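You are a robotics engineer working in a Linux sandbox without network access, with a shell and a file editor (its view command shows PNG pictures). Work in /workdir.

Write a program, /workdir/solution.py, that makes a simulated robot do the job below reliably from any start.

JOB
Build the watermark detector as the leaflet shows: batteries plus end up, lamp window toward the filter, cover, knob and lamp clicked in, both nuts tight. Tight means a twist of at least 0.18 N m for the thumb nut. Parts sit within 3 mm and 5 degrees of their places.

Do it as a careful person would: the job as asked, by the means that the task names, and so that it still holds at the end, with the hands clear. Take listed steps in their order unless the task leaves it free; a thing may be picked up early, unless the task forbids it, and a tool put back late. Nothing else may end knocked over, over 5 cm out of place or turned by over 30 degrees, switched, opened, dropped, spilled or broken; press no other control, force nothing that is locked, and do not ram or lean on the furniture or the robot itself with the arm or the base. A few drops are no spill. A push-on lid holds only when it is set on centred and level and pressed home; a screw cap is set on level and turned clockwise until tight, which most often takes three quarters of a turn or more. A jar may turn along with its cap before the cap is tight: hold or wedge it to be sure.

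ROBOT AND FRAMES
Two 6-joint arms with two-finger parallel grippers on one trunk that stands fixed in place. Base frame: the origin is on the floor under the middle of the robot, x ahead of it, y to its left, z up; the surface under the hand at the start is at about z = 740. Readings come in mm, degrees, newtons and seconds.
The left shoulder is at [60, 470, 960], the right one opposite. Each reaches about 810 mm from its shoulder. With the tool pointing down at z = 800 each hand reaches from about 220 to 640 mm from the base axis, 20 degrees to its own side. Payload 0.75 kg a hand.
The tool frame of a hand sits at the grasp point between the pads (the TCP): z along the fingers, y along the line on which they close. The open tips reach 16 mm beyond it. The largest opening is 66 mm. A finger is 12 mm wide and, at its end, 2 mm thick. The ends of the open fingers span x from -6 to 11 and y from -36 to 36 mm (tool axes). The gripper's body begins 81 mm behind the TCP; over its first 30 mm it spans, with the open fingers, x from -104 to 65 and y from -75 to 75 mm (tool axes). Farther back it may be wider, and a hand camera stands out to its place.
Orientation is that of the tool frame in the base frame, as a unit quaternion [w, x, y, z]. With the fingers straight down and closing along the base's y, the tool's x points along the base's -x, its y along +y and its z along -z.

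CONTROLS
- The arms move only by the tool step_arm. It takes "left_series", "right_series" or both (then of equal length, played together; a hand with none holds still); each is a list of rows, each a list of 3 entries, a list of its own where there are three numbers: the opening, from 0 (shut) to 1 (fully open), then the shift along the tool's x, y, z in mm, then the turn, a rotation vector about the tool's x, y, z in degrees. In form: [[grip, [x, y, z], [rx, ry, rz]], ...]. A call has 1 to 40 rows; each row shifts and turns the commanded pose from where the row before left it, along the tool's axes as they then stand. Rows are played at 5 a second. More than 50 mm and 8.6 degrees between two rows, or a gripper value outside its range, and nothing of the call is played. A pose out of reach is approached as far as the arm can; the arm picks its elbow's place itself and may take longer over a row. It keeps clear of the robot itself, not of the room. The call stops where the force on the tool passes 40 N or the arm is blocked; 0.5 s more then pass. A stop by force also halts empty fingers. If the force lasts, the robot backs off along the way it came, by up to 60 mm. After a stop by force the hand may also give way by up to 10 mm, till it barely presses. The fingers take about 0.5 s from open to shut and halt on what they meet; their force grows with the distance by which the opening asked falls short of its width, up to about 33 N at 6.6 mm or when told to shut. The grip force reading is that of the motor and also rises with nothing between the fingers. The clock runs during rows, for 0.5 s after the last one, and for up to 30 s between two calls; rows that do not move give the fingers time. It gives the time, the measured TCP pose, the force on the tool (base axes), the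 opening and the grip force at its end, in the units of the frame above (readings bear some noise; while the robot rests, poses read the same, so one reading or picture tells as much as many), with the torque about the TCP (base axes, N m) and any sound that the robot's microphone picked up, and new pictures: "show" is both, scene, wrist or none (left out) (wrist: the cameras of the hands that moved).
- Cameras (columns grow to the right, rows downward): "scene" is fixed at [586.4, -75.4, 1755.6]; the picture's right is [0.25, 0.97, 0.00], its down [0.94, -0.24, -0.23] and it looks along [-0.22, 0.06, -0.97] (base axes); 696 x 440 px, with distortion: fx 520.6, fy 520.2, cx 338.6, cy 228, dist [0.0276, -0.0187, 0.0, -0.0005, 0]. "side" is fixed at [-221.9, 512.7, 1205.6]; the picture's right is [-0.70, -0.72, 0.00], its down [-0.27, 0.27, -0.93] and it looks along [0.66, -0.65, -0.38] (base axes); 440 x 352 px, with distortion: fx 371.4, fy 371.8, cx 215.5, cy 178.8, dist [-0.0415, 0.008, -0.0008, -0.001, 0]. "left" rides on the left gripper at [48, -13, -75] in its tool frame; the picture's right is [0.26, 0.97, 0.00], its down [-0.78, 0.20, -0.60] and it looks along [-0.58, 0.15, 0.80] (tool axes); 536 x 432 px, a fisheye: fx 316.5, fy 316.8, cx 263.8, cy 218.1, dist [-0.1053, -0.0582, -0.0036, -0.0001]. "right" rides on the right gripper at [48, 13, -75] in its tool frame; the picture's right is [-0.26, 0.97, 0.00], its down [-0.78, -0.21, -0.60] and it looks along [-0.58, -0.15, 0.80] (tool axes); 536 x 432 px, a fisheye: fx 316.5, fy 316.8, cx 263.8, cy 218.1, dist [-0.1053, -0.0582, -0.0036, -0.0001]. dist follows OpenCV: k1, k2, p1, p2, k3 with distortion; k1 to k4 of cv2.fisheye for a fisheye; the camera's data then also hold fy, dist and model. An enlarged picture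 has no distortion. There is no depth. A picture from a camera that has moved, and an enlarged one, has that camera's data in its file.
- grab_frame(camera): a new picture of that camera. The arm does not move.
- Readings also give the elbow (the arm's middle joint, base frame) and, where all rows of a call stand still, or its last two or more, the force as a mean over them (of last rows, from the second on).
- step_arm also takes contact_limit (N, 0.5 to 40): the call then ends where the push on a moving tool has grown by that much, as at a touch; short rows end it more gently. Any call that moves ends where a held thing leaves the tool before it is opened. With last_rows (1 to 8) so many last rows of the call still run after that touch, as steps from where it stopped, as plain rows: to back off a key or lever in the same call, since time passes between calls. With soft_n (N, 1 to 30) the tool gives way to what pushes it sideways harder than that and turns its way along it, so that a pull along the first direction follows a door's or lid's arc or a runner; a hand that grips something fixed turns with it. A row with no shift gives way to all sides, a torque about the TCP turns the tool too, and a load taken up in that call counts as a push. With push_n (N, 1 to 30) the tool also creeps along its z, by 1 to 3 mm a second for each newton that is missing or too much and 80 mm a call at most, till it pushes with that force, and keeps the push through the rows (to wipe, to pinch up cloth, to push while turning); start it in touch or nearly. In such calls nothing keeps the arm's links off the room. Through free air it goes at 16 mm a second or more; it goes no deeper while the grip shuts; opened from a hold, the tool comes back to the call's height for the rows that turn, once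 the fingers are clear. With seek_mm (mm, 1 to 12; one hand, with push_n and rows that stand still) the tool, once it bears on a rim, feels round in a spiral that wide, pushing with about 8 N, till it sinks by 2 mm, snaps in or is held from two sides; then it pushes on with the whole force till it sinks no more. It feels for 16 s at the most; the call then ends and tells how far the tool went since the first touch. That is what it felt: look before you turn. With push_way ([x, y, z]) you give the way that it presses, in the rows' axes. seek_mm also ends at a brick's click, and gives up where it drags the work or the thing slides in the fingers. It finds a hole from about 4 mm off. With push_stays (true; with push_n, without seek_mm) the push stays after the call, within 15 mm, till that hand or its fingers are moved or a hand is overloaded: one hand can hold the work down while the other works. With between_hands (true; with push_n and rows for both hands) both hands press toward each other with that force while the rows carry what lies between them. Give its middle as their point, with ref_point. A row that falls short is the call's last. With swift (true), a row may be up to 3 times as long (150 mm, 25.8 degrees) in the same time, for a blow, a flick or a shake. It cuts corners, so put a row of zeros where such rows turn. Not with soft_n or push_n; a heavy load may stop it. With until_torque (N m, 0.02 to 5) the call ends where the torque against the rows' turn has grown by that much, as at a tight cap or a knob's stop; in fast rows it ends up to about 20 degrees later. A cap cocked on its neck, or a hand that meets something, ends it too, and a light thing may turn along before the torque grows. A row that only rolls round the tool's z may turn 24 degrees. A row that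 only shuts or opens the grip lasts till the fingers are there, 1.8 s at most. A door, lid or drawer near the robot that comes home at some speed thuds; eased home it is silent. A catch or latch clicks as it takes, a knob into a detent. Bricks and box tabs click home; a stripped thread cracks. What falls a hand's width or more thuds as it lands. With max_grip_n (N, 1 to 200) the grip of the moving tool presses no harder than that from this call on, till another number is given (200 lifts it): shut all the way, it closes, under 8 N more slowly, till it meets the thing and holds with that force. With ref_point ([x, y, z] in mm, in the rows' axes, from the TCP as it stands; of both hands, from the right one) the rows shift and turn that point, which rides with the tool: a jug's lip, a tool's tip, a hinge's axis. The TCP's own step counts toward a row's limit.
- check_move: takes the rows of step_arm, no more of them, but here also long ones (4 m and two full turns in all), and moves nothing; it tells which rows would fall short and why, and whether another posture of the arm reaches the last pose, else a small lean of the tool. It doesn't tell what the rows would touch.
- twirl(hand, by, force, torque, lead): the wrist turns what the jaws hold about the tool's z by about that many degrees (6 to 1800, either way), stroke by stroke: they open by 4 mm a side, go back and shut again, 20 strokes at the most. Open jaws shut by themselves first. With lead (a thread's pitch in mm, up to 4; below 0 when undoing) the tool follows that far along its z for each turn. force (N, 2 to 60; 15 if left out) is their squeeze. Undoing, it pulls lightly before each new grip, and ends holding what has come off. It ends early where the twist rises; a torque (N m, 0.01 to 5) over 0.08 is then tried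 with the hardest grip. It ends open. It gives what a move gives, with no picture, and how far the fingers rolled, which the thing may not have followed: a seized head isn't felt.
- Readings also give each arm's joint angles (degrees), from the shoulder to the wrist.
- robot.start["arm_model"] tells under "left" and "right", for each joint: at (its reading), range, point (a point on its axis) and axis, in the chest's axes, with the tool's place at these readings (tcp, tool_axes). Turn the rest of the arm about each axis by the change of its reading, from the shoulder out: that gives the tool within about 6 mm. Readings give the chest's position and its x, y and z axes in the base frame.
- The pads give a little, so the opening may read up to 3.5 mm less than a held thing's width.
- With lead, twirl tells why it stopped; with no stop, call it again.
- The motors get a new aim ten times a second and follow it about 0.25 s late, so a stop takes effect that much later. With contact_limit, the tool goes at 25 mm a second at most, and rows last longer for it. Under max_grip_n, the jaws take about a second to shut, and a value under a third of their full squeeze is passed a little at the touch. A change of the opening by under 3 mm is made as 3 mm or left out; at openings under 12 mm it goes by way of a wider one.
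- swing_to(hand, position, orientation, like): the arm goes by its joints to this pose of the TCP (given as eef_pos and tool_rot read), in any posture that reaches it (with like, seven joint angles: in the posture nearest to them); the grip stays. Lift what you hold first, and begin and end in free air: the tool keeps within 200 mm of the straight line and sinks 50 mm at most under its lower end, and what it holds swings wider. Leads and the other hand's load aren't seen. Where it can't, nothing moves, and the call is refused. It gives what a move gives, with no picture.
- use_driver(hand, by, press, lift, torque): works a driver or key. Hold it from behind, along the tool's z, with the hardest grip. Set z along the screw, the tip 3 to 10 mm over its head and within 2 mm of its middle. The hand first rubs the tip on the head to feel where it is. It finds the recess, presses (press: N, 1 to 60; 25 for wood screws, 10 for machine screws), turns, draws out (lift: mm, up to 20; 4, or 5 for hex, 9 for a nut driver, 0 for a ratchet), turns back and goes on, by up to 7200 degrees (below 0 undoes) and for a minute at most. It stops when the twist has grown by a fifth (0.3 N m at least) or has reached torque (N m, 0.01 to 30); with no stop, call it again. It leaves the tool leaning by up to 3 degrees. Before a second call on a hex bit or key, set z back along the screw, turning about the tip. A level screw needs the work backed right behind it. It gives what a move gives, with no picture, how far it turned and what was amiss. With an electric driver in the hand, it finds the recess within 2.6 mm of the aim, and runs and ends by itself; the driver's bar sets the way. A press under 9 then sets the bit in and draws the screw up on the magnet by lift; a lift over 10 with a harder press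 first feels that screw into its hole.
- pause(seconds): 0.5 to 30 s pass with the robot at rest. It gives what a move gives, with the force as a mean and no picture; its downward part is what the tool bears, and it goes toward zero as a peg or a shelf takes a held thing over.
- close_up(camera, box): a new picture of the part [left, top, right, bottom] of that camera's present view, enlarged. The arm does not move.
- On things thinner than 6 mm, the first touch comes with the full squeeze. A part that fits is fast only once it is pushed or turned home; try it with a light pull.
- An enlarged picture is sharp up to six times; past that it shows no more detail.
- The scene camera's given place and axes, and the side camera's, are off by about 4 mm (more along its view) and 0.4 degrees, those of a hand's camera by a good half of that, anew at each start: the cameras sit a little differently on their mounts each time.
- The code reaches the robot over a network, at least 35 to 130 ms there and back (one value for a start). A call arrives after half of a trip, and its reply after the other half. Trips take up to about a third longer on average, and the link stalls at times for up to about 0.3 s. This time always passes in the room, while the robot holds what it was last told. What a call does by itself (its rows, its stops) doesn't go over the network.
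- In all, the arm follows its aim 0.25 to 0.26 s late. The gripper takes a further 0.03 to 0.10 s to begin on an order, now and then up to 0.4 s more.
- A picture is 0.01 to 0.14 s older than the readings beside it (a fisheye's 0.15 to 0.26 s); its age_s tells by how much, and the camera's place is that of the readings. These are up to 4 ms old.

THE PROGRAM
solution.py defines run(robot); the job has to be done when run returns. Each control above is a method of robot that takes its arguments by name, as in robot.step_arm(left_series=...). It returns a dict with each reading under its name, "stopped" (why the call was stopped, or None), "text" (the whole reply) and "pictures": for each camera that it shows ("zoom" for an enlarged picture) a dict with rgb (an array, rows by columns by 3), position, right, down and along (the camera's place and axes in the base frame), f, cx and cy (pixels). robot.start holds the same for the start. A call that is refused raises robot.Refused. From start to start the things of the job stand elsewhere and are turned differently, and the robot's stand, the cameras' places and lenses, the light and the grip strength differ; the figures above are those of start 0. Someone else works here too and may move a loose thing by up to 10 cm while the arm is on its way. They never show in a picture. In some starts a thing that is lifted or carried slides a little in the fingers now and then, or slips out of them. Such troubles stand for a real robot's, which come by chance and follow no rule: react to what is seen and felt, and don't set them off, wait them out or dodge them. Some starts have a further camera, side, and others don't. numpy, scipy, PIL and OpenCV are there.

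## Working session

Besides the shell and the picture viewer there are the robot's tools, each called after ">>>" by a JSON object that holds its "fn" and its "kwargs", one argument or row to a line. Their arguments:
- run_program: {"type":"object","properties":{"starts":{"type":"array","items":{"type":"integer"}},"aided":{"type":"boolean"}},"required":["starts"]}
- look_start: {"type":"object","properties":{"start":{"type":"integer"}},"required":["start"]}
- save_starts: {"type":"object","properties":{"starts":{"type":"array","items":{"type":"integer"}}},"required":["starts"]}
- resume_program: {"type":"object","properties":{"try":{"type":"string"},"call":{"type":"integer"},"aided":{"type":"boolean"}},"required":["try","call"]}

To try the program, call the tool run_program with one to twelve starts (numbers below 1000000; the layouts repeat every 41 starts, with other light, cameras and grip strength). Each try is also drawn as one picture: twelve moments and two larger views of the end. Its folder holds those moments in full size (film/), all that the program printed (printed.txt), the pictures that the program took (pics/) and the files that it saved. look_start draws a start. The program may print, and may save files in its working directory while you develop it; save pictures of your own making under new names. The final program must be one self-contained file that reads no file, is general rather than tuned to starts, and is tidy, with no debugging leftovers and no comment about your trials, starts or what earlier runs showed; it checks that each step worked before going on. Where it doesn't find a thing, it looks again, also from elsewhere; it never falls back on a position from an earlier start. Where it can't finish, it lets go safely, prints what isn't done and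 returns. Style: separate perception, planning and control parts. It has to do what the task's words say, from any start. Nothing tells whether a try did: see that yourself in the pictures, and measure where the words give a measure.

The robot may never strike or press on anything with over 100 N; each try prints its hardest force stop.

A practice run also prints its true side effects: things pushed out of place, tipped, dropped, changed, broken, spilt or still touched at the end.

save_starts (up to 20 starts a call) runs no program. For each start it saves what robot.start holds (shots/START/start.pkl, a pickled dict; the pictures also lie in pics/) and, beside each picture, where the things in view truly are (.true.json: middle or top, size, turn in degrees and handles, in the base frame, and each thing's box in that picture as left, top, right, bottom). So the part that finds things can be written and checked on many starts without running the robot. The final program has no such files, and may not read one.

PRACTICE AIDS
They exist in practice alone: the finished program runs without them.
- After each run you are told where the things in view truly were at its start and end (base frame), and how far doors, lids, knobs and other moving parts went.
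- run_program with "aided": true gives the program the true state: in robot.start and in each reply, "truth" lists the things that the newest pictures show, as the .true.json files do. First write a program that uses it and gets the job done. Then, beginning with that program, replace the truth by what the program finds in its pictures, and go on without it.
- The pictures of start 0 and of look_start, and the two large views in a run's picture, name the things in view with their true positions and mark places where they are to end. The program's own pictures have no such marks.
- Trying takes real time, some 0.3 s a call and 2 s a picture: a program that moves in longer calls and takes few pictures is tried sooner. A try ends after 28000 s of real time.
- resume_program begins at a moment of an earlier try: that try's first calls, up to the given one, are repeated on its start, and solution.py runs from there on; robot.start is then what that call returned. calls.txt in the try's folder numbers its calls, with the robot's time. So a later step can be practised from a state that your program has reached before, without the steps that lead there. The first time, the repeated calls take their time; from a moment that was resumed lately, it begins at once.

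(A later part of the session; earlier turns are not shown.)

```bash
cd /workdir && cat src/g_control.py
```

```text
# ======================================================================================
# Control: one soft arm with friction in its joints
# ======================================================================================

FRICTION = np.array([0.13, 0.44, 0.0, 0.14, 0.27, 0.25])
FRICTION_BY_LOAD = np.array([0.0, 0.97, 0.75, 0.0, 0.0, 0.0])
DROOP = np.array([0.0, 0.24, 0.0, 0.0, -0.05, 0.0])
DROOP_BY_LOAD = np.array([0.0, -2.06, -0.62, -1.5, -1.5, 0.0])
STIFFNESS = np.array([2.7, 4.0, 3.7, 1.5, 2.5, 1.0])
SHOULDER_ONLY = np.eye(6)[1]
ROW_SHIFT, ROW_TURN = 44.0, 8.0


class Trouble(Exception):
    """A step did not go as it should."""


class Stopped(Trouble):
    """The robot ended a move early."""


def joint_readings(side, reply):
    """An arm's joint angles, made finer by its pose reading."""
    mirror = -1 if side == "left" else 1
    rough = np.delete(reply[f"{side}_joint angles"], 2) * [mirror, 1, 1, mirror, 1, mirror]
    pose, axes = tool_pose(side, rough), Rotation.from_quat(np.roll(reply[f"{side}_tool_rot"], -1))
    miss = np.r_[reply[f"{side}_eef_pos"] - pose[:3, 3], (axes * Rotation.from_matrix(pose[:3, :3].T)).as_rotvec(degrees=True)]
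    weights = np.repeat([0.6, 0.9], 3)
    rates = jacobian(side, rough) * weights[:, None]
    return rough + np.linalg.solve(rates.T @ rates + np.eye(6), rates.T @ (miss * weights))


def rows_needed(first, second):
    step = six_of(inverse(first) @ second)
    return max(np.linalg.norm(step[:3]) / ROW_SHIFT, np.linalg.norm(step[3:]) / ROW_TURN)


class Arm:
    """Moves a hand to true poses. Each joint's command leads its aim by that joint's droop and friction."""

    def __init__(self, robot, hand):
        self.robot, self.hand, self.side = robot, hand, hand.side
        self.opening, self.parked, self.clicks = FULL_GAP, False, 0
        self.sag = {-1: 0.0, 0: 0.0, 1: 0.0}
        self.take(robot.start)
        self.lose_command()

    def take(self, reply):
        self.reply, self.readings = reply, joint_readings(self.side, reply)
        self.gap = reply[f"{self.side}_finger_gap"]
        self.clicks += sum(line.startswith("heard") and ("snap" in line or "click" in line)
                           for line in reply["text"].splitlines())
        self.hand.joints.read(self.readings)
        self.hand.shape = fingers_shape(self.gap)

    def lose_command(self):
        """After a stop, the robot's command is only known to lie near the readings."""
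        self.command, self.heading, self.adrift = self.readings, np.zeros(6), True

    def lag(self, readings):
        """How far the command must lie from where the joints are to come to rest."""
        loads = -jacobian(self.side, readings)[2] / 10
        lag = DROOP + DROOP_BY_LOAD * loads + self.heading * (FRICTION + FRICTION_BY_LOAD * loads)
        return lag + SHOULDER_ONLY * self.sag[self.heading[1]]

    def send(self, steps, **options):
        rows = [[self.opening / FULL_GAP, step[:3].tolist(), step[3:].tolist()] for step in steps]
        self.parked = False
        for first in range(0, len(rows), 40):
            self.take(self.robot.step_arm(**{f"{self.side}_series": rows[first:first + 40]}, **options))
            if self.reply["stopped"]:
                self.lose_command()
                raise Stopped(self.reply["stopped"])

    def play(self, commands):
        """Sends joint commands as rows of tool steps."""
        steps = []
        for command in commands:
            command = np.clip(command, JOINT_LOW + [1, 1, 0, 1, -5, 1], JOINT_HIGH - 0.4)
            count = 1 + int(rows_needed(tool_pose(self.side, self.command), tool_pose(self.side, command)))
            poses = [tool_pose(self.side, q) for q in np.linspace(self.command, command, count + 1)]
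            steps += [six_of(inverse(first) @ second) for first, second in zip(poses, poses[1:])]
            self.command = command
        self.send(steps)

    def ease_to(self, command):
        self.play(np.linspace(self.command, command, 5)[1:])

    def steer(self, aims):
        """Takes the joints through a series of readings."""
        commands, anchor = [self.command], self.readings
        for aim in aims:
            moves = abs(aim - anchor) > 0.02
            self.heading = np.where(moves, np.sign(aim - anchor), self.heading)
            anchor = np.where(moves, aim, anchor)
            commands.append(np.where(moves, aim + self.lag(aim), commands[-1]))
        self.play(commands[1:] + commands[-1:])

    def move(self, poses, pace):
        """Goes through true tool poses, gently at both ends of the way."""
        stops = [self.readings] + [self.hand.readings_for(pose) for pose in poses]
        stops = np.concatenate([np.linspace(a, b, 2 + int(abs(a - b).max() / 4)) for a, b in zip(stops, stops[1:])])
        tools = [tool_pose(self.side, q) for q in stops]
        marks = np.cumsum([0] + [rows_needed(a, b) + 1e-9 for a, b in zip(tools, tools[1:])])
        count = int(np.ceil(marks[-1] / pace + min(3.0, 8 * marks[-1])))
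        speeds = np.minimum(np.minimum(np.arange(count), np.arange(count)[::-1]) + 0.6, 3)
        self.steer(np.array([np.interp(np.cumsum(speeds) / speeds.sum() * marks[-1], marks, joint) for joint in stops.T]).T)

    def learn_sag(self):
        """After a move through free air, corrects the shoulder's lag by the height that the hand missed."""
        rates = jacobian(self.side, self.readings)[2]
        miss = rates @ (self.command - self.readings - self.lag(self.readings)) / rates[1]
        self.sag[self.heading[1]] += 0.3 * np.clip(miss, -0.5, 0.5)

    def glide(self, pose, pace=0.3):
        """Goes to a true tool pose along a straight line."""
        start = self.hand.pose()
        step = six_of(inverse(start) @ pose)
        shares = np.linspace(0, 1, 2 + int(np.linalg.norm(step) / 10))[1:]
        self.move([start @ pose_of(share * step) for share in shares], pace)

    def rise(self, height):
        self.glide(shift(z=height) @ self.hand.pose())

    def rates_at(self, point):
        """How a point that rides on the hand shifts, and the hand turns, for a degree of each joint."""
        rates = jacobian(self.side, self.hand.joints.angles())
        rates[:3] += np.cross(np.radians(rates[3:].T), point - self.hand.pose()[:3, 3]).T
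        return rates

    def miss(self, frame, goal):
        """By how much a frame on the hand would miss a goal in x, y and yaw if only the shoulder lowered it."""
        pose = frame.pose()
        arc, way = self.rates_at(pose[:3, 3])[:3, 1], goal[:3, 3] - pose[:3, 3]
        return np.r_[way[:2] - arc[:2] * way[2] / arc[2], six_of(goal @ inverse(pose))[5]]

    def trim(self, frame, goal, within, tries=8):
        """Takes out a small miss with the wrist's joints, which stick the least."""
        for _ in range(tries):
            miss = self.miss(frame, goal)
            if np.hypot(*miss[:2]) < within[0] and abs(miss[2]) < within[1]:
                return True
            rates = self.rates_at(frame.pose()[:3, 3])[[0, 1, 5], 3:]
            step = np.r_[0, 0, 0, np.linalg.solve(rates, miss).clip(-3, 3)]
            step[3:] *= np.linalg.norm(rates * step[3:] / np.array(within)[[0, 0, 1], None], axis=0) > 0.55
            heading = np.where(step != 0, np.sign(step), self.heading)
            onward, self.heading = heading == self.heading, heading
            wanted = self.readings + step + self.lag(self.readings)
            least = self.command + 0.5 * step
            self.play([np.where((step == 0) | onward & ((wanted - least) * heading < 0), least, wanted)])
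        return False

    def dip(self, depth):
        """Lowers the hand by its shoulder alone. Returns how far it sank."""
        height = self.hand.pose()[2, 3]
        if depth > 0.3:
            self.steer([self.readings + SHOULDER_ONLY * depth / -jacobian(self.side, self.readings)[2, 1]])
        return height - self.hand.pose()[2, 3]

    def rub(self, frame, goal):
        """Slides a held part that bears on a rim toward a goal, and a little past it."""
        miss = self.miss(frame, goal)
        miss[:2] += 0.5 * unit(miss[:2])
        rates = self.rates_at(frame.pose()[:3, 3])[[0, 1, 5], 3:]
        step = np.r_[0, 0, 0, np.linalg.solve(rates, miss).clip(-2, 2)]
        moves = abs(step) > [1, 1, 1, 0.12, 0.12, 0.4]
        self.heading = np.where(moves, np.sign(step), self.heading)
        wanted = np.where(moves, self.readings + step + self.lag(self.readings) + 0.1 * self.heading, self.command)
        self.ease_to(wanted)

    def press(self, force):
        """Pushes straight down on what the hand bears on."""
        self.heading = np.sign(-jacobian(self.side, self.readings)[2]) * [0, 1, 1, 0, 0, 0]
        wanted = self.readings + self.lag(self.readings) - force * np.degrees(jacobian(self.side, self.readings)[2]) / 1000 / STIFFNESS
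        self.ease_to(wanted)

    def relax(self):
        """Takes the strain off the joints where they stand."""
        self.heading = np.zeros(6)
        self.play([self.readings + self.lag(self.readings)])

    def roll(self, angle, pace, torque=None):
        """Rolls the hand by `pace` degrees a row. Returns how far, and whether the twist reached the torque."""
        count, start = int(np.ceil(abs(angle) / pace)), self.readings[5]
        self.command = self.command + [0, 0, 0, 0, 0, angle]
        try:
            self.send([np.array([0, 0, 0, 0, 0, angle / count]) for _ in range(count)], **({"until_torque": torque} if torque else {}))
        except Stopped as stop:
            if "torque" not in str(stop):
                raise
            self.relax()
            return self.readings[5] - start, True
        return self.readings[5] - start, False

    def twist(self):
        """The torque about the vertical with which something resists a clockwise turn of the hand."""
        return self.reply[f"{self.side}_ft_torque"][2]

    def set_fingers(self, opening):
        self.opening = float(opening)
        self.play([self.command] * 2)

    def swing(self, pose):
        """Goes to a pose of the readings by the robot's own joint move, which also resets its command."""
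        mirror = -1 if self.side == "left" else 1
        like = np.insert(joint_angles(self.side, pose) * [mirror, 1, 1, mirror, 1, mirror], 2, 0.0)
        self.take(self.robot.swing_to(hand=self.side, position=pose[:3, 3].tolist(), like=like.tolist(),
                                      orientation=np.roll(Rotation.from_matrix(pose[:3, :3]).as_quat(), 1).tolist()))
        self.command, self.heading, self.adrift = joint_angles(self.side, pose), np.zeros(6), False

    def picture(self):
        return self.robot.grab_frame(camera=self.side)["pictures"][self.side]
```

```bash
cd /workdir && cat src/h_skills.py src/i_job.py
```

```text
# ======================================================================================
# Control: what the hands can do under the eyes of their cameras
# ======================================================================================

SNUG_TORQUE, TIGHT_TORQUE = 0.15, 0.27


class Hands:
    """The skills of the two arms. One arm works at a time, while the other is parked."""

    def __init__(self, robot, scene, eyes):
        self.scene, self.tracker, self.eyes = scene, scene.tracker, eyes
        self.arms = {side: Arm(robot, hand) for side, hand in self.tracker.hands.items()}

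    def look(self, arm, focus=None):
        return self.eyes.look(arm.hand, arm.picture(), focus)

    def watch(self, arm, thing, shift_allowed=25, turn_allowed=30):
        """Looks at a thing that has to be about where it was."""
        before = thing.pose()
        seen = self.look(arm, thing)
        change = six_of(inverse(before) @ thing.pose())
        turned = np.linalg.norm(change[3:5] if thing.kind.is_round else change[3:])
        if thing not in seen or np.linalg.norm(change[:3]) > shift_allowed or turned > turn_allowed:
            raise Trouble(f"the {thing.kind.name} is not where it was")
        return seen

    def inspect(self, thing, bearing):
        """Looks at a thing from a bearing. Returns whether it was seen."""
        viewpoint = Planner(self.scene).viewpoint(thing.middle(), bearing)
        if viewpoint is None:
            return False
        arm = self.arms[viewpoint[0]]
        arm.opening = FULL_GAP
        self.travel(arm, viewpoint[1])
        return thing in self.look(arm, thing)

    def mind_table(self):
        """Keeps away from wherever a loose thing may have been moved meanwhile."""
        for thing in self.eyes.glance():
            if thing is self.scene.case:
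                raise Trouble("the case has been moved")
            self.scene.doubt(thing)

    def held(self, arm):
        return next((thing for thing in self.scene.things if thing.parent is arm.hand), None)

    def grasp_on(self, arm):
        return Grasp(inverse(self.held(arm).local), arm.gap + 1)

    def travel(self, arm, goal):
        """Takes a hand that is in free air to a pose, over all that stands between."""
        for other in self.arms.values():
            if other is not arm:
                self.park(other)
        if arm.adrift:
            arm.swing(tool_pose(arm.side, arm.command))
        part = self.held(arm)
        load = apply(part.local, skin_of(part.kind)) if part else NO_LOAD
        path = Planner(self.scene, part).path(arm.side, arm.hand.pose(), goal, max(arm.gap, arm.opening), load)
        if path is None:
            raise Trouble(f"the {arm.side} arm has no free path")
        arm.move(path, 0.55 if part else 0.8)
        arm.learn_sag()

    def park(self, arm):
        if not arm.parked:
            self.travel(arm, PARKED[arm.side])
            arm.parked = arm.adrift = True

    def fold_up(self):
        """Takes both arms from their start to where they leave the table in view."""
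        for side, arm in self.arms.items():
            arm.swing(PARKED[side])
            arm.parked = True

    def calibrate(self, arm):
        """Looks at the kit in a few postures, from which the tracker learns the arm's errors."""
        toward = self.scene.case.pose()[:2, 3] - SHOULDER[arm.side][:2]
        bearing = np.degrees(np.arctan2(toward[1], toward[0]))
        for radius, height, tilt, roll in ((440, 960, 15, 0), (510, 910, 0, 50), (510, 910, 0, -50)):
            place = SHOULDER[arm.side][:2] + unit(toward) * min(radius, np.hypot(*toward))
            self.travel(arm, upright(*place, bearing + roll, height) @ turn(y=180 - tilt))
            self.look(arm)

    def reach(self, arm, goal):
        """Brings an open hand that is near a pose exactly there."""
        for _ in range(3):
            if arm.hand.pose()[2, 3] < goal[2, 3] - 1.8:
                arm.glide(shift(z=5) @ goal)
            arm.trim(arm.hand, goal, (0.8, 1.5), 4)
            height = arm.hand.pose()[2, 3] - goal[2, 3]
            if height < 1.2:
                return
            arm.dip(height)
        if arm.hand.pose()[2, 3] > goal[2, 3] + 4:
            raise Trouble("the fingers bear on something")

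    def grip(self, arm, thing, grasp):
        """Closes a hand on a thing."""
        over = max(12.0, thing.top() + 4 - apply(thing.pose() @ grasp.tool, [0, 0, TIP])[2])
        arm.opening = opening_for(grasp.width, PICK_ROOM)
        self.travel(arm, shift(z=over + 22) @ thing.pose() @ grasp.tool)
        self.watch(arm, thing, 10, 12)
        arm.glide(shift(z=over) @ thing.pose() @ grasp.tool)
        arm.trim(arm.hand, shift(z=over) @ thing.pose() @ grasp.tool, ((arm.opening - grasp.width) / 4, 2.5), 5)
        arm.glide(shift(z=2) @ thing.pose() @ grasp.tool)
        self.look(arm, thing)
        self.reach(arm, thing.pose() @ grasp.tool)
        arm.set_fingers(0)
        if not max(2, grasp.width - 18) < arm.gap < grasp.width + 4:
            raise Trouble(f"the fingers missed the {thing.kind.name}")

    def take(self, route):
        """Grips a part, which rides on the hand from then on. Returns the arm."""
        arm = self.arms[route.side]
        self.grip(arm, route.part, route.grasp)
        self.tracker.attach(route.part, arm.hand, [1.0, 1.0, 0.5, 1.0, 1.0, 2.0])
        return arm

    def lift(self, arm):
        arm.rise(30)
        self.watch(arm, self.held(arm))
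        self.mind_table()

    def lower(self, arm, goal):
        """Lowers a held part straight toward a goal, till it bears on something."""
        part = self.held(arm)
        while (height := part.pose()[2, 3] - goal[2, 3]) > 3:
            step = min(height, 14)
            arm.glide(shift(z=height - step) @ goal @ inverse(part.local), 0.2)
            if part.pose()[2, 3] - goal[2, 3] > height - 0.4 * step:
                break
        for _ in range(5):
            if arm.dip(4) < 1.0:
                break

    def release(self, arm, parent, room):
        """Lets go of a part that now rests on the table (no parent) or on the case."""
        part = self.held(arm)
        self.tracker.attach(part, parent, in_space(1, 1.5))
        arm.relax()
        arm.set_fingers(opening_for(arm.gap + 1, room))
        arm.rise(part.top() + TIP + 18 - arm.hand.pose()[2, 3])

    def set_down(self, arm, socket=None, shunned=None):
        """Puts a held part on the table, where it can be taken for a socket or is out of a shunned area."""
        part = self.held(arm)
        planner = Planner(self.scene, part)
        for fitting in (planner.fitting_grasps(socket) if socket else [], []):
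            goal = planner.set_down(part.kind, arm.side, self.grasp_on(arm), fitting, shunned)
            if goal is not None:
                break
        else:
            raise Trouble(f"there is no room for the {part.kind.name}")
        self.travel(arm, shift(z=20) @ goal @ inverse(part.local))
        self.look(arm, part)
        self.lower(arm, goal)
        self.release(arm, None, PICK_ROOM)
        self.tracker.attach(part, None, on_table(2, 2), shift(*(part.pose() - goal)[:2, 3]) @ goal)
        self.watch(arm, part)

    def enter(self, arm, socket, seat):
        """Brings a held part's foot into the mouth of its socket."""
        part, case = self.held(arm), self.scene.case
        depth, leeway = (2.2, 2.5) if socket.mouth - socket.seat > 4 else (1.0, 1.0)

        def mouth(height=0.0):
            return case.pose() @ shift(z=socket.mouth - socket.seat + height) @ seat

        self.travel(arm, mouth(20) @ inverse(part.local))
        for _ in range(4):
            if case not in self.watch(arm, part):
                self.mind_table()
            arm.glide(mouth(6) @ inverse(part.local))
            self.watch(arm, part)
            arm.trim(part, mouth(), (0.4, 10 if part.kind.is_round else 0.4), 8)
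            for _ in range(4):
                arm.dip(part.pose()[2, 3] - mouth(-5)[2, 3])
                self.watch(arm, part)
                miss = (part.pose() - mouth())[:3, 3]
                if miss[2] < -depth and np.hypot(*miss[:2]) < leeway:
                    return
                arm.rub(part, mouth())
            arm.glide(mouth(16) @ inverse(part.local))
        raise Trouble(f"the {part.kind.name} does not go in")

    def push_home(self, arm, socket, seat):
        """Takes a held part from the mouth of its socket to its seat, and through its click."""
        part, case = self.held(arm), self.scene.case
        for last_try in (False, False, True):
            self.lower(arm, case.pose() @ seat)
            for force in (8, 14, 20, 25, 30):
                if socket.clicks and not arm.clicks:
                    arm.press(force)
            arm.relax()
            self.watch(arm, part)
            if self.scene.is_seated(part, socket) and (arm.clicks or last_try or not socket.clicks):
                return
            arm.rise(5)
            arm.trim(part, case.pose() @ seat, (0.4, 10 if part.kind.is_round else 0.4), 4)
        raise Trouble(f"the {part.kind.name} does not go home")

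    def slide_case(self, step):
        """Draws the case over the table by one of its brackets."""
        case = self.scene.case
        planner = Planner(self.scene, case)
        picks = planner.picks(CASE, shift(*step) @ case.pose(), Planner(self.scene).picks(CASE, case.pose()))
        if not picks:
            raise Trouble("the case cannot be moved within reach")
        _, side, grasp = picks[0]
        arm = self.arms[side]
        self.grip(arm, case, grasp)
        self.mind_table()
        if self.scene.stale:
            raise Trouble("something may lie in the case's way")
        start, before = arm.hand.pose(), case.pose()
        arm.glide(shift(*(step + 6 * unit(step))) @ start, 0.15)
        arm.relax()
        self.tracker.attach(case, None, on_table(4, 3), shift(*(arm.hand.pose() - start)[:2, 3]) @ before)
        arm.set_fingers(opening_for(grasp.width, PICK_ROOM))
        arm.rise(95)
        self.watch(arm, case)

    def go_to_nut(self, socket):
        """Sets an open hand round the nut on a stud. Returns the arm and the span of its strokes."""
        planner = Planner(self.scene)
        strokes = {arm: planner.stroke(side, socket) for side, arm in self.arms.items()}
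        arm = min(strokes, key=lambda arm: strokes[arm][0] + arm.parked)
        cost, tool, span = strokes[arm]
        if cost == np.inf:
            raise Trouble("no hand can turn the nut")
        arm.opening = NUT_OPENING
        tool = inverse(self.scene.case.pose()) @ tool
        self.travel(arm, shift(z=36) @ self.scene.case.pose() @ tool)
        self.watch(arm, self.scene.case)
        arm.glide(shift(z=2) @ self.scene.case.pose() @ tool)
        return arm, span

    def turn_nut(self, nut, socket, angle, torque=None):
        """Turns a nut clockwise by an angle, stroke by stroke. Returns how far, and whether it met the torque."""
        arm, span = self.go_to_nut(socket)
        start, end = span if angle > 0 else span[::-1]
        pace = 2 if torque == TIGHT_TORQUE else 15
        turned, met = 0.0, False
        for _ in range(45):
            self.look(arm, nut)
            goal = arm.hand.pose()
            goal[:3, 3] = (self.scene.case.pose() @ socket.at(socket.seat + 5 + TIP))[:3, 3]
            self.reach(arm, goal)
            arm.relax()
            arm.set_fingers(0)
            if abs(arm.gap - NUT.size[0]) > 5:
                raise Trouble("the fingers missed the nut")
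            rolled, met = arm.roll(min(angle - turned, end - arm.command[5], 40 * pace * np.sign(angle), key=abs), pace, torque)
            turned, met = turned + rolled, met or torque == TIGHT_TORQUE and arm.twist() > torque
            arm.set_fingers(NUT_OPENING)
            if met or abs(turned) > abs(angle) - 15:
                break
            arm.roll(start - arm.command[5], 23)
        arm.rise(36)
        return turned, met
# ======================================================================================
# The job
# ======================================================================================

ATTEMPTS = 7
STUDS = [socket for socket in SOCKETS if socket.kind is NUT]


class Job:
    """Builds the detector step by step, and takes up a step anew where it went wrong."""

    def __init__(self, robot):
        self.robot, self.scene = robot, Scene()
        self.tracker, self.eyes = self.scene.tracker, Eyes(robot, self.scene)
        self.hands = Hands(robot, self.scene, self.eyes)
        self.fitted, self.nut_heights, self.tight = {}, {}, False

    def open_sockets(self):
        return [socket for socket in SOCKETS if socket not in self.fitted]

    def survey(self):
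        for arm in self.hands.arms.values():
            self.hands.park(arm)
        missing = self.eyes.survey([socket.kind for socket in self.open_sockets()])
        if CASE in missing:
            raise Trouble("the case is not in sight")

    def free_hand(self, arm):
        """Gets a hand empty and into free air, whatever it was doing."""
        part = self.hands.held(arm)
        arm.relax()
        if part and arm.gap > 3:
            arm.rise(30)
            self.hands.look(arm, part)
            self.hands.set_down(arm)
            return
        if part:
            self.scene.dropped.add(part.kind)
            self.tracker.remove(part)
        elif arm.opening == 0:
            arm.set_fingers(opening_for(arm.gap, RELEASE_ROOM))
        arm.rise(np.clip(TABLE + 150 - arm.hand.pose()[2, 3], 0, 90))

    def attempt(self, step, *arguments):
        """Does a step; after a trouble it frees the hands, looks over the table and tries again."""
        for attempt in range(ATTEMPTS):
            try:
                for arm in self.hands.arms.values():
                    if attempt and not arm.parked:
                        self.free_hand(arm)
                if self.scene.stale:
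                    self.survey()
                return step(*arguments)
            except Trouble as trouble:
                print(f"trouble: {trouble}")
                self.scene.stale = True
        raise Trouble("a step failed too often")

    def calibrate(self):
        for arm in self.hands.arms.values():
            self.hands.calibrate(arm)

    def relocate(self, route, socket=None, shunned=None):
        arm = self.hands.take(route)
        self.hands.lift(arm)
        self.hands.set_down(arm, socket, shunned)
        if self.scene.stale:
            self.survey()

    def make_room(self):
        """Slides the case to where the arms reach its open sockets, after clearing its way."""
        for _ in SOCKETS:
            planner = Planner(self.scene, self.scene.case)
            step, in_way = planner.station(self.open_sockets() or STUDS)
            if step is None or not step.any():
                return
            if not in_way:
                return self.hands.slide_case(step)
            swept = planner.swept_by(self.scene.case.pose(), step)
            route = next(filter(None, (Planner(self.scene, part).route(part, None, swept) for part in in_way)), None)
            if route is None:
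                raise Trouble("the case's way cannot be cleared")
            self.relocate(route, None, swept)

    def gather(self):
        """Brings far parts nearer while the case is still low enough to reach over."""
        for socket in self.open_sockets():
            for part in self.scene.loose_parts():
                if part.kind is socket.kind and part.kind is not FILTER and part in self.scene.things:
                    route = Planner(self.scene, part).route(part, socket)
                    if route and not route.direct and lean_of(route.grasp.tool) > 25:
                        self.relocate(route, socket)

    def unblock(self, part):
        """Moves the nearest neighbour away from a part that no hand can take."""
        def distance(other):
            return np.linalg.norm(other.middle() - part.middle()) - other.kind.radius

        around = fill(np.zeros_like(self.scene.table), ring(110, 16) + part.middle()[:2], 1, CELL)
        for other in sorted(self.scene.loose_parts(), key=distance):
            route = other is not part and distance(other) < 110 and Planner(self.scene, other).route(other, None, around)
            if route:
                return self.relocate(route, None, around)
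        raise Trouble(f"no hand can take the {part.kind.name}")

    def find_window(self, lamp):
        for bearing in sorted(wrap(yaw_of(lamp.pose()) + np.array([90, -90])), key=abs, reverse=True):
            if not lamp.front_known:
                self.hands.inspect(lamp, bearing)

    def fetch(self, socket):
        """Gets a part into a hand in such a way that it can be fitted. Returns the arm and the part's seat."""
        for _ in range(7):
            parts = [part for part in self.scene.loose_parts() if part.kind is socket.kind]
            if not parts:
                raise Trouble(f"the {socket.kind.name} is not in sight")
            if not Planner(self.scene).fitting_grasps(socket):
                self.make_room()
            if socket.kind is LAMP:
                self.find_window(parts[0])
            routes = filter(None, (Planner(self.scene, part).route(part, socket) for part in parts))
            route = min(routes, key=lambda route: route.cost, default=None)
            if route is None:
                self.unblock(parts[0])
            elif not route.direct:
                self.relocate(route, socket)
            else:
                arm = self.hands.take(route)
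                self.hands.lift(arm)
                cost, seat = Planner(self.scene, route.part).entry(arm.side, self.hands.grasp_on(arm), socket)
                if cost < np.inf:
                    return arm, seat
                self.hands.set_down(arm, socket)
        raise Trouble(f"the {socket.kind.name} cannot be taken as it must be held")

    def accept(self, part, socket, height):
        """Counts a part as fitted, and lets it ride on the case."""
        level = self.scene.case.pose() @ upright(*part.local[:2, 3], yaw_of(part.local), height)
        self.tracker.attach(part, self.scene.case, [0.5, 0.5, 0.2, 0.3, 0.3, 0.5], level)
        self.fitted[socket] = part

    def confirm(self, arm, part, socket, height):
        """Checks that a part that has been let go sits in its socket, if need be from other sides."""
        seen = part in self.hands.look(arm, part)
        for bearing in (180, 120, -120):
            if not (seen and self.scene.is_seated(part, socket, height)):
                seen = self.hands.inspect(part, bearing)
        if not (seen and self.scene.is_seated(part, socket, height)):
            self.tracker.remove(part)
            raise Trouble(f"the {part.kind.name} does not sit in its place")
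        self.accept(part, socket, height)

    def fit(self, socket):
        arm, seat = self.fetch(socket)
        part, arm.clicks, height = self.hands.held(arm), 0, socket.seat
        self.hands.enter(arm, socket, seat)
        if socket.kind is NUT:
            self.hands.lower(arm, self.scene.case.pose() @ shift(z=THREAD_START - socket.seat) @ seat)
            turned, _ = arm.roll(np.clip(150 - arm.command[5], 0, 120), 12, SNUG_TORQUE)
            height = self.nut_heights[socket] = THREAD_START - THREAD_PITCH * turned / 360
        else:
            self.hands.push_home(arm, socket, seat)
        self.hands.release(arm, self.scene.case, RELEASE_ROOM)
        self.confirm(arm, part, socket, height)

    def screw(self, socket, depth, torque=None):
        """Screws a nut down by a depth, or till it meets a torque. Returns whether it did."""
        nut = self.fitted[socket]
        turned, met = self.hands.turn_nut(nut, socket, 360 * depth / THREAD_PITCH, torque)
        self.nut_heights[socket] -= THREAD_PITCH * turned / 360
        return met

    def run_down(self, socket):
        """Screws a nut down to just above the bridge; pressed at one end alone, the bridge would tip."""
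        self.screw(socket, self.nut_heights[socket] - socket.seat - 0.3, SNUG_TORQUE)

    def tighten(self):
        """Draws the nuts snug and then tight, by turns."""
        first, second = STUDS
        for socket in (second, first):
            self.screw(socket, 3, SNUG_TORQUE)
        if not all([self.screw(socket, 1.5, TIGHT_TORQUE) for socket in (first, second, first)][1:]):
            raise Trouble("a nut does not get tight")
        self.tight = True

    def build(self):
        self.hands.fold_up()
        for step in (self.calibrate, self.make_room, self.gather):
            self.attempt(step)
        for socket in SOCKETS:
            self.attempt(self.fit, socket)
            if socket in STUDS:
                self.attempt(self.run_down, socket)
        self.attempt(self.tighten)

    def finish(self):
        """Lets go of everything, takes the hands clear and tells what is not done."""
        for arm in self.hands.arms.values():
            for _ in range(3):
                try:
                    if not arm.parked:
                        self.free_hand(arm)
                        self.hands.park(arm)
                except Trouble as trouble:
                    print(f"trouble: {trouble}")
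        undone = [f"fitting the {socket.kind.name}" for socket in self.open_sockets()] + ["tightening the nuts"] * (not self.tight)
        print("not done: " + ", ".join(undone) if undone else "the detector is built")


def run(robot):
    job = Job(robot)
    try:
        job.build()
    except (Trouble, robot.Refused) as trouble:
        print(f"giving up: {trouble}")
    job.finish()
```

```bash
cd /workdir && cat dev/trace.py dev/t4.py dev/lib2.py dev/brief.sh dev/build.py dev/sub.py
```

```text
# ---- dev instrumentation ----
import sys,os,time,pickle,traceback
exec(open('/workdir/dev/draw.py').read())
np.set_printoptions(suppress=True,linewidth=220,precision=2)
cv2.setNumThreads(1)
class Tr: calls=0; t=0; truth=[]; depth=0; looks=0; job=None; t0=time.time()
def log(*a): print('%4d %5.0fs'%(Tr.calls,Tr.t),' '*Tr.depth,*a,file=Tr.out)
def short(k): return k.name.split()[-1][:5]
class Spy:
    def __init__(s,r): s._r=r; s.start=r.start; s.Refused=r.Refused
    def __getattr__(s,n):
        f=getattr(s._r,n)
        def g(**k):
            try: r=f(**k)
            except s.Refused as e: log('REFUSED',n,e); raise
            Tr.calls+=1; Tr.t=r.get('time_s',Tr.t)
            if r.get('truth') and r['pictures']: Tr.truth=r['truth']
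            odd=[l for l in r['text'].split('\n') if not l.startswith(('left_','right_','time_s','chest','left joints','right joints'))]
            if odd and n not in('grab_frame','close_up'): log('TEXT',n,' / '.join(odd)[:400])
            return r
        return g
def desc(a):
    if isinstance(a,Arm): return a.side
    if isinstance(a,(Thing,Socket)): return short(a.kind)
    if isinstance(a,Route): return '%s %s %s direct%d'%(a.side,short(a.part.kind),desc(a.grasp),a.direct)
    if isinstance(a,Grasp): return 'w%.0f lean%.0f'%(a.width,lean_of(a.tool))
    if isinstance(a,np.ndarray) and a.shape==(4,4): return str(a[:3,3].round())
    return '' if isinstance(a,(list,np.ndarray)) and np.size(a,0)>3 else str(a)[:30]
def traced(cls,name):
    f=getattr(cls,name)
    def g(s,*a,**k):
        log(name.upper(),*[desc(x) for x in a]); Tr.depth+=1
        try: return f(s,*a,**k)
        except Trouble as e:
            if not hasattr(e,'told'): log('TROUBLE',e); e.told=1
            raise
        finally: Tr.depth-=1
    setattr(cls,name,g)
for c in (Job,Hands):
    for n in list(vars(c)):
        if not n.startswith('_') and n not in('look','held','travel','park','open_sockets','watch','grasp_on','attempt','accept','mind_table','build','reach','lift','grip','release','lower','confirm','go_to_nut','turn_nut','fetch'): traced(c,n)
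def shown(cls,name,fmt):
    f=getattr(cls,name)
    def g(s,*a,**k):
        r=f(s,*a,**k); o=fmt(s,r,*a)
        if o: log(name,o)
        return r
    setattr(cls,name,g)
def terr(t):
    T=[x for x in Tr.truth if x['name']==t.kind.name]
    return '%.0f'%min(np.linalg.norm(x['centre']-t.middle()) for x in T) if T else ''
shown(Eyes,'glance',lambda s,r:r and 'GONE '+str([short(t.kind) for t in r]))
shown(Eyes,'survey',lambda s,r,*a:('MISSING '+str([short(k) for k in r]) if r else '')+' '.join('%s:%d:%s'%(short(t.kind),t.kind.way_of(t.pose()),terr(t)) for t in s.scene.loose_parts())+' ODD '+str([(x['name'],x['centre'],x['tilt']) for x in Tr.truth if x['tilt']>8 or any(x['name']==k.name for k in r)]))
shown(Arm,'roll',lambda s,r,*a:a[0]>0 and '%.0f of %.0f %s T %.2f gap %.1f'%(r[0],a[0],r[1],s.twist(),s.gap))
shown(Job,'screw',lambda s,r,*a:'%s %s true %s'%(r,np.array(list(s.nut_heights.values())),[(x['centre'][2],x['tilt']) for x in Tr.truth if x['centre'][2]>820 and x['name'] in(NUT.name,BRIDGE.name)]))
Arm.force=property(lambda s:np.array(s.reply[s.side+'_ft_force']))
_align=Tracker.align
def align(s,view,body,*a,**k):
    r=_align(s,view,body,*a,**k); Tr.shares.setdefault(body,[]).append(round(float(r),2)); return r
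Tracker.align=align; Tr.shares={}
_look=Eyes.look
def look(s,hand,picture,focus=None,**k):
    Tr.shares={}; case=s.scene.case; c0=inverse(hand.pose())@case.pose(); f0=inverse(hand.pose())@focus.pose() if focus else None
    save('look%04d'%Tr.calls,(s.scene,hand,focus,picture,Tr.truth))
    r=_look(s,hand,picture,focus,**k); o='look %s fing%s case%s d%s'%(hand.side[0],Tr.shares.get(hand,''),Tr.shares.get(case,''),(inverse(hand.pose())@case.pose()-c0)[:3,3].round(1))
    o+=' seen%d'%len(r)
    if focus and focus is not case:
        o+=' %s%s d%s'%(short(focus.kind),Tr.shares.get(focus,''),six_of(inverse(f0)@inverse(hand.pose())@focus.pose()).round(1))
        rel=inverse(case.pose())@focus.pose()
        if focus.parent and abs(rel[:2,3]).max()<100:
            o+=' incase%s lean%.1f yaw%.1f'%(rel[:3,3].round(1),lean_of(rel),wrap(yaw_of(rel),180))
            T=[x for x in Tr.truth if x['name']==focus.kind.name]; C=[x for x in Tr.truth if x['name']==CASE.name]
            if T and C:
                x=min(T,key=lambda x:np.linalg.norm(x['centre']-focus.middle())); o+=' TRUE%s z%s t%s'%(apply(inverse(true_pose(C[0])),x['centre'])[:2].round(1),x['foot_top_z'][0]-740,x['tilt'])
    log(o)
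    v=View(picture,hand.camera); im=overlay(s.tracker,v,[t for t in s.scene.things if t is not focus]+[hand],1.5)
    if focus in s.scene.things: overlay(s.tracker,v,[focus],1.5,(255,0,255),im)
    cv2.putText(im,str(Tr.calls),(5,30),0,1,(0,255,255),2); cv2.imwrite('ov/%04d.jpg'%Tr.calls,im); return r
Eyes.look=look
_play=Arm.play
def play(s,commands,**k):
    q0=s.readings; c0=s.command
    try: return _play(s,commands,**k)
    finally: pickle.dump(dict(call=Tr.calls,side=s.side,q0=q0,c0=c0,cmds=np.array(commands),q=s.readings,c=s.command,head=s.heading,lag=s.lag(s.readings),F=s.force,who=[f.name for f in traceback.extract_stack()[:-1] if f.name!='g'][-4:],gap=s.gap),Tr.moves); Tr.moves.flush()
Arm.play=play
_trim=Arm.trim
def trim(s,frame,goal,*a,**k):
    m=s.miss(frame,goal); c=Tr.calls; r=_trim(s,frame,goal,*a,**k); log('trim',m,'->',s.miss(frame,goal),'n',Tr.calls-c,'h %.1f'%(frame.pose()[2,3]-goal[2,3])); return r
Arm.trim=trim
_dip=Arm.dip
def dip(s,d,*a,**k):
    p=s.hand.pose(); F=s.force; r=_dip(s,d,*a,**k); log('dip %.1f'%d,'moved',(s.hand.pose()-p)[:3,3],'F',s.force); return r
Arm.dip=dip
def told(name):
    f=getattr(Arm,name)
    def g(s,*a,**k):
        p=s.hand.pose(); r=f(s,*a,**k); log(name,*[desc(x) for x in a[:1]],'moved',(s.hand.pose()-p)[:3,3],'F',s.force); return r
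    setattr(Arm,name,g)
told('rub'); told('press')
_sf=Arm.set_fingers
def sf(s,o,**k): _sf(s,o,**k); log('fingers %.0f -> %.1f'%(o,s.gap),'F',s.force)
Arm.set_fingers=sf
def _shared(): return [v for k,v in sorted(globals().items()) if isinstance(v,Kind)]+SOCKETS+[v.shape for k,v in sorted(globals().items()) if isinstance(v,Kind)]
class Pk(pickle.Pickler):
    def persistent_id(s,o):
        if isinstance(o,Spy): return 'robot'
        if isinstance(o,View): return 'none'
        if isinstance(o,type) and globals().get(o.__name__) is o: return 'g:'+o.__name__
        if isinstance(o,Kind): return 'k:'+o.name
        if isinstance(o,Socket): return 's:%d'%SOCKETS.index(o)
        if isinstance(o,Shape):
            for k in globals().values():
                if isinstance(k,Kind) and k.shape is o: return 'h:'+k.name
class Un(pickle.Unpickler):
    def persistent_load(s,i):
        if i=='robot': return Tr.robot
        if i=='none': return None
        if i[0]=='g': return globals()[i[2:]]
        if i[0]=='s': return SOCKETS[int(i[2:])]
        k=[k for k in globals().values() if isinstance(k,Kind) and k.name==i[2:]][0]
        return k if i[0]=='k' else k.shape
import gzip
def save(name,o):
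    with gzip.open('st/'+name+'.pkl','wb',1) as f: Pk(f).dump(o)
def load(path): return Un(gzip.open(path)).load()
def checkpoint(cls,name):
    f=getattr(cls,name)
    def g(s,*a,**k): save('%04d_%s'%(Tr.calls,name),(s,a)); return f(s,*a,**k)
    setattr(cls,name,g)
for n in ('fit','make_room','run_down','tighten','free_hand','survey'):
    if hasattr(Job,n): checkpoint(Job,n)
_run=run
def run(robot):
    Tr.out=open('out.txt','w',1); Tr.moves=open('moves.pkl','wb'); os.makedirs('ov',exist_ok=True); os.makedirs('st',exist_ok=True); Tr.robot=Spy(robot)
    try: (globals().get('experiment') or _run)(Tr.robot)
    except Exception: log(traceback.format_exc()); print('EXC',traceback.format_exc()[-300:])
    log('END real %.0f cpu %.0f'%(time.time()-Tr.t0,time.process_time()))
from t2 import *
def true_scene(s):
    st=pickle.load(open(f'/workdir/shots/{s}/start.pkl','rb')); p=st['pictures']['scene']; sc=Scene(); tr=sc.tracker
    f=Finder(tr,View(p,Frame(None,campose(p))),None); L=f.top.leaflet_pose()
    if L is None: print('NO LEAFLET')
    else: tr.add(Thing(LEAFLET,None,L),on_table(4,1))
    for x in truth(s):
        if x['name'] in KINDS: tr.add(Thing(KINDS[x['name']],None,true_pose(x)),on_table(1,1))
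    if s==11: tr.things[0].local=upright(615,-24,-88,TABLE)
    sc.case=sc.of_kind(CASE)[0]; sc.chart(f); tp=[x for x in truth(s) if x['name']=='title plate']
    y=int((tp[0]['centre'][1]-90 if tp else 500)-MAP_CORNER[1]); sc.ground[270:,:y]=TABLE; sc.ground[270:int(tp[0]['centre'][0]+70) if tp else 0]=TABLE
    for t in sc.loose_parts(): cv2.circle(sc.ground,tuple((t.middle()[:2]-MAP_CORNER).astype(int)[::-1]),60,TABLE,-1)
    return sc
def simulate(s):
    sc=true_scene(s); o=f'{s}: '; t0=time.time(); n=0
    def carry(pl,side,g,a,b):
        if pl.path(side,PARKED[side],a@g.tool,66,np.zeros((0,3))) is None: return '[NOPATH1]'
        return '[NOPATH2]' if pl.path(side,a@g.tool,b@g.tool,g.width,apply(inverse(g.tool),skin_of(part.kind))) is None else ''
    pl=Planner(sc,sc.case); step,way=pl.station(SOCKETS)
    if step is None: return o+'NO STATION'
    if step.any():
        sw=pl.swept_by(sc.case.pose(),step); o+=f'slide {step} '
        for part in way:
            pl=Planner(sc,part); r=pl.route(part,None,sw)
            if r is None: o+=f'CANT CLEAR {part.kind.name} '; continue
            part.local=pl.set_down(part.kind,r[1],r[2],[],sw); o+=f'clear {part.kind.name.split()[-1]} '
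        pl=Planner(sc,sc.case); P=sc.case.pose(); pk=pl.picks(CASE,shift(*step)@P,pl.picks(CASE,P))
        o+='NOGRASP ' if not pk else '(%s %.0f w%.0f) '%(pk[0][1][0],lean_of(pk[0][2].tool),pk[0][2].width); sc.case.local=shift(*step)@P
    for so in SOCKETS:
        o+=so.kind.name.split()[-1][:4]+':'
        for k in range(4):
            R=[(r,p) for p in sc.loose_parts() if p.kind is so.kind for r in [Planner(sc,p).route(p,so)] if r]
            if not R:
                for p in sc.loose_parts():
                    if p.kind is so.kind:
                        pl=Planner(sc,p); o+='FAIL(%d'%len(pl.picks(p.kind,p.pose()))
                        for pp in pl.placed:
                            pl.obstacles=Obstacles(sc.ground,[q for q in pl.placed if q is not pp])
                            if pl.picks(p.kind,p.pose()): o+=' '+pp[0].name
                        o+=')'
                break
            (c,side,g),part=min(R,key=lambda x:x[0][0]); pl=Planner(sc,part); o+=side[0].upper()+('%.0f'%lean_of(g.tool) if lean_of(g.tool)>1 else '')
            if c<10:
                seat=pl.entry(side,g,so)[1]; o+=carry(pl,side,g,part.pose(),sc.case.pose()@seat); part.parent=sc.case; part.local=seat; break
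            P=pl.set_down(part.kind,side,g,sorted(pl.fitting_grasps(so),key=lambda x:x[0])); o+=carry(pl,side,g,part.pose(),P); part.local=P; n+=1
        o+=' '
    return o+' n=%d %.0fs'%(n,time.time()-t0)
if __name__=='__main__':
    from multiprocessing import Pool
    cv2.setNumThreads(1)
    for o in Pool(2).imap(simulate,[int(a) for a in sys.argv[1:]] or range(40)): print(o,flush=True)
exec(open('/workdir/dev/lib.py').read())
import gzip
class Un(pickle.Unpickler):
    def find_class(s,m,n):
        if n in globals() and isinstance(globals()[n],type) and not m.startswith(('numpy','scipy','builtins')): return globals()[n]
        return super().find_class(m,n)
    def persistent_load(s,i):
        if i in('robot','none'): return None
        if i[0]=='g': return globals()[i[2:]]
        if i[0]=='s': return SOCKETS[int(i[2:])]
        k=[k for k in globals().values() if isinstance(k,Kind) and k.name==i[2:]][0]
        return k if i[0]=='k' else k.shape
def load(path): return Un(gzip.open(path)).load()
def moves(path):
    f=open(path,'rb'); out=[]
    while True:
        try: out.append(pickle.load(f))
        except EOFError: return out
#!/bin/bash
# brief.sh out.txt [from] [to]
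awk -v a=${2:-0} -v b=${3:-99999} '$1+0>=a && $1+0<=b' $1 | sed -E 's/ +[0-9]+s +/ /; s/ fing(\[[^]]*\])? / /; s/ d\[[^]]*\]//g; s/ +/ /g; s/\[ /[/g' | cut -c1-${W:-170}
"""build.py [extra dev files...] : concatenates src/*.py (+extras) into solution.py"""
import glob,sys
def source(extra=()):
    return '\n\n'.join(open(f).read().rstrip('\n')+'\n' for f in sorted(glob.glob('/workdir/src/*.py'))+list(extra))
if __name__=='__main__':
    s=source(sys.argv[1:]); compile(s,'solution.py','exec'); open('/workdir/solution.py','w').write(s); print(len(s.splitlines()),'lines')
def sub(f,a,b,n=1):
    s=open(f).read(); assert a in s,(f,a); open(f,'w').write(s.replace(a,b) if n==0 else s.replace(a,b,n))
def between(f,a,b,new):
    s=open(f).read(); i=s.index(a); j=s.index(b,i+1) if b else len(s); open(f,'w').write(s[:i]+new+s[j:])
```

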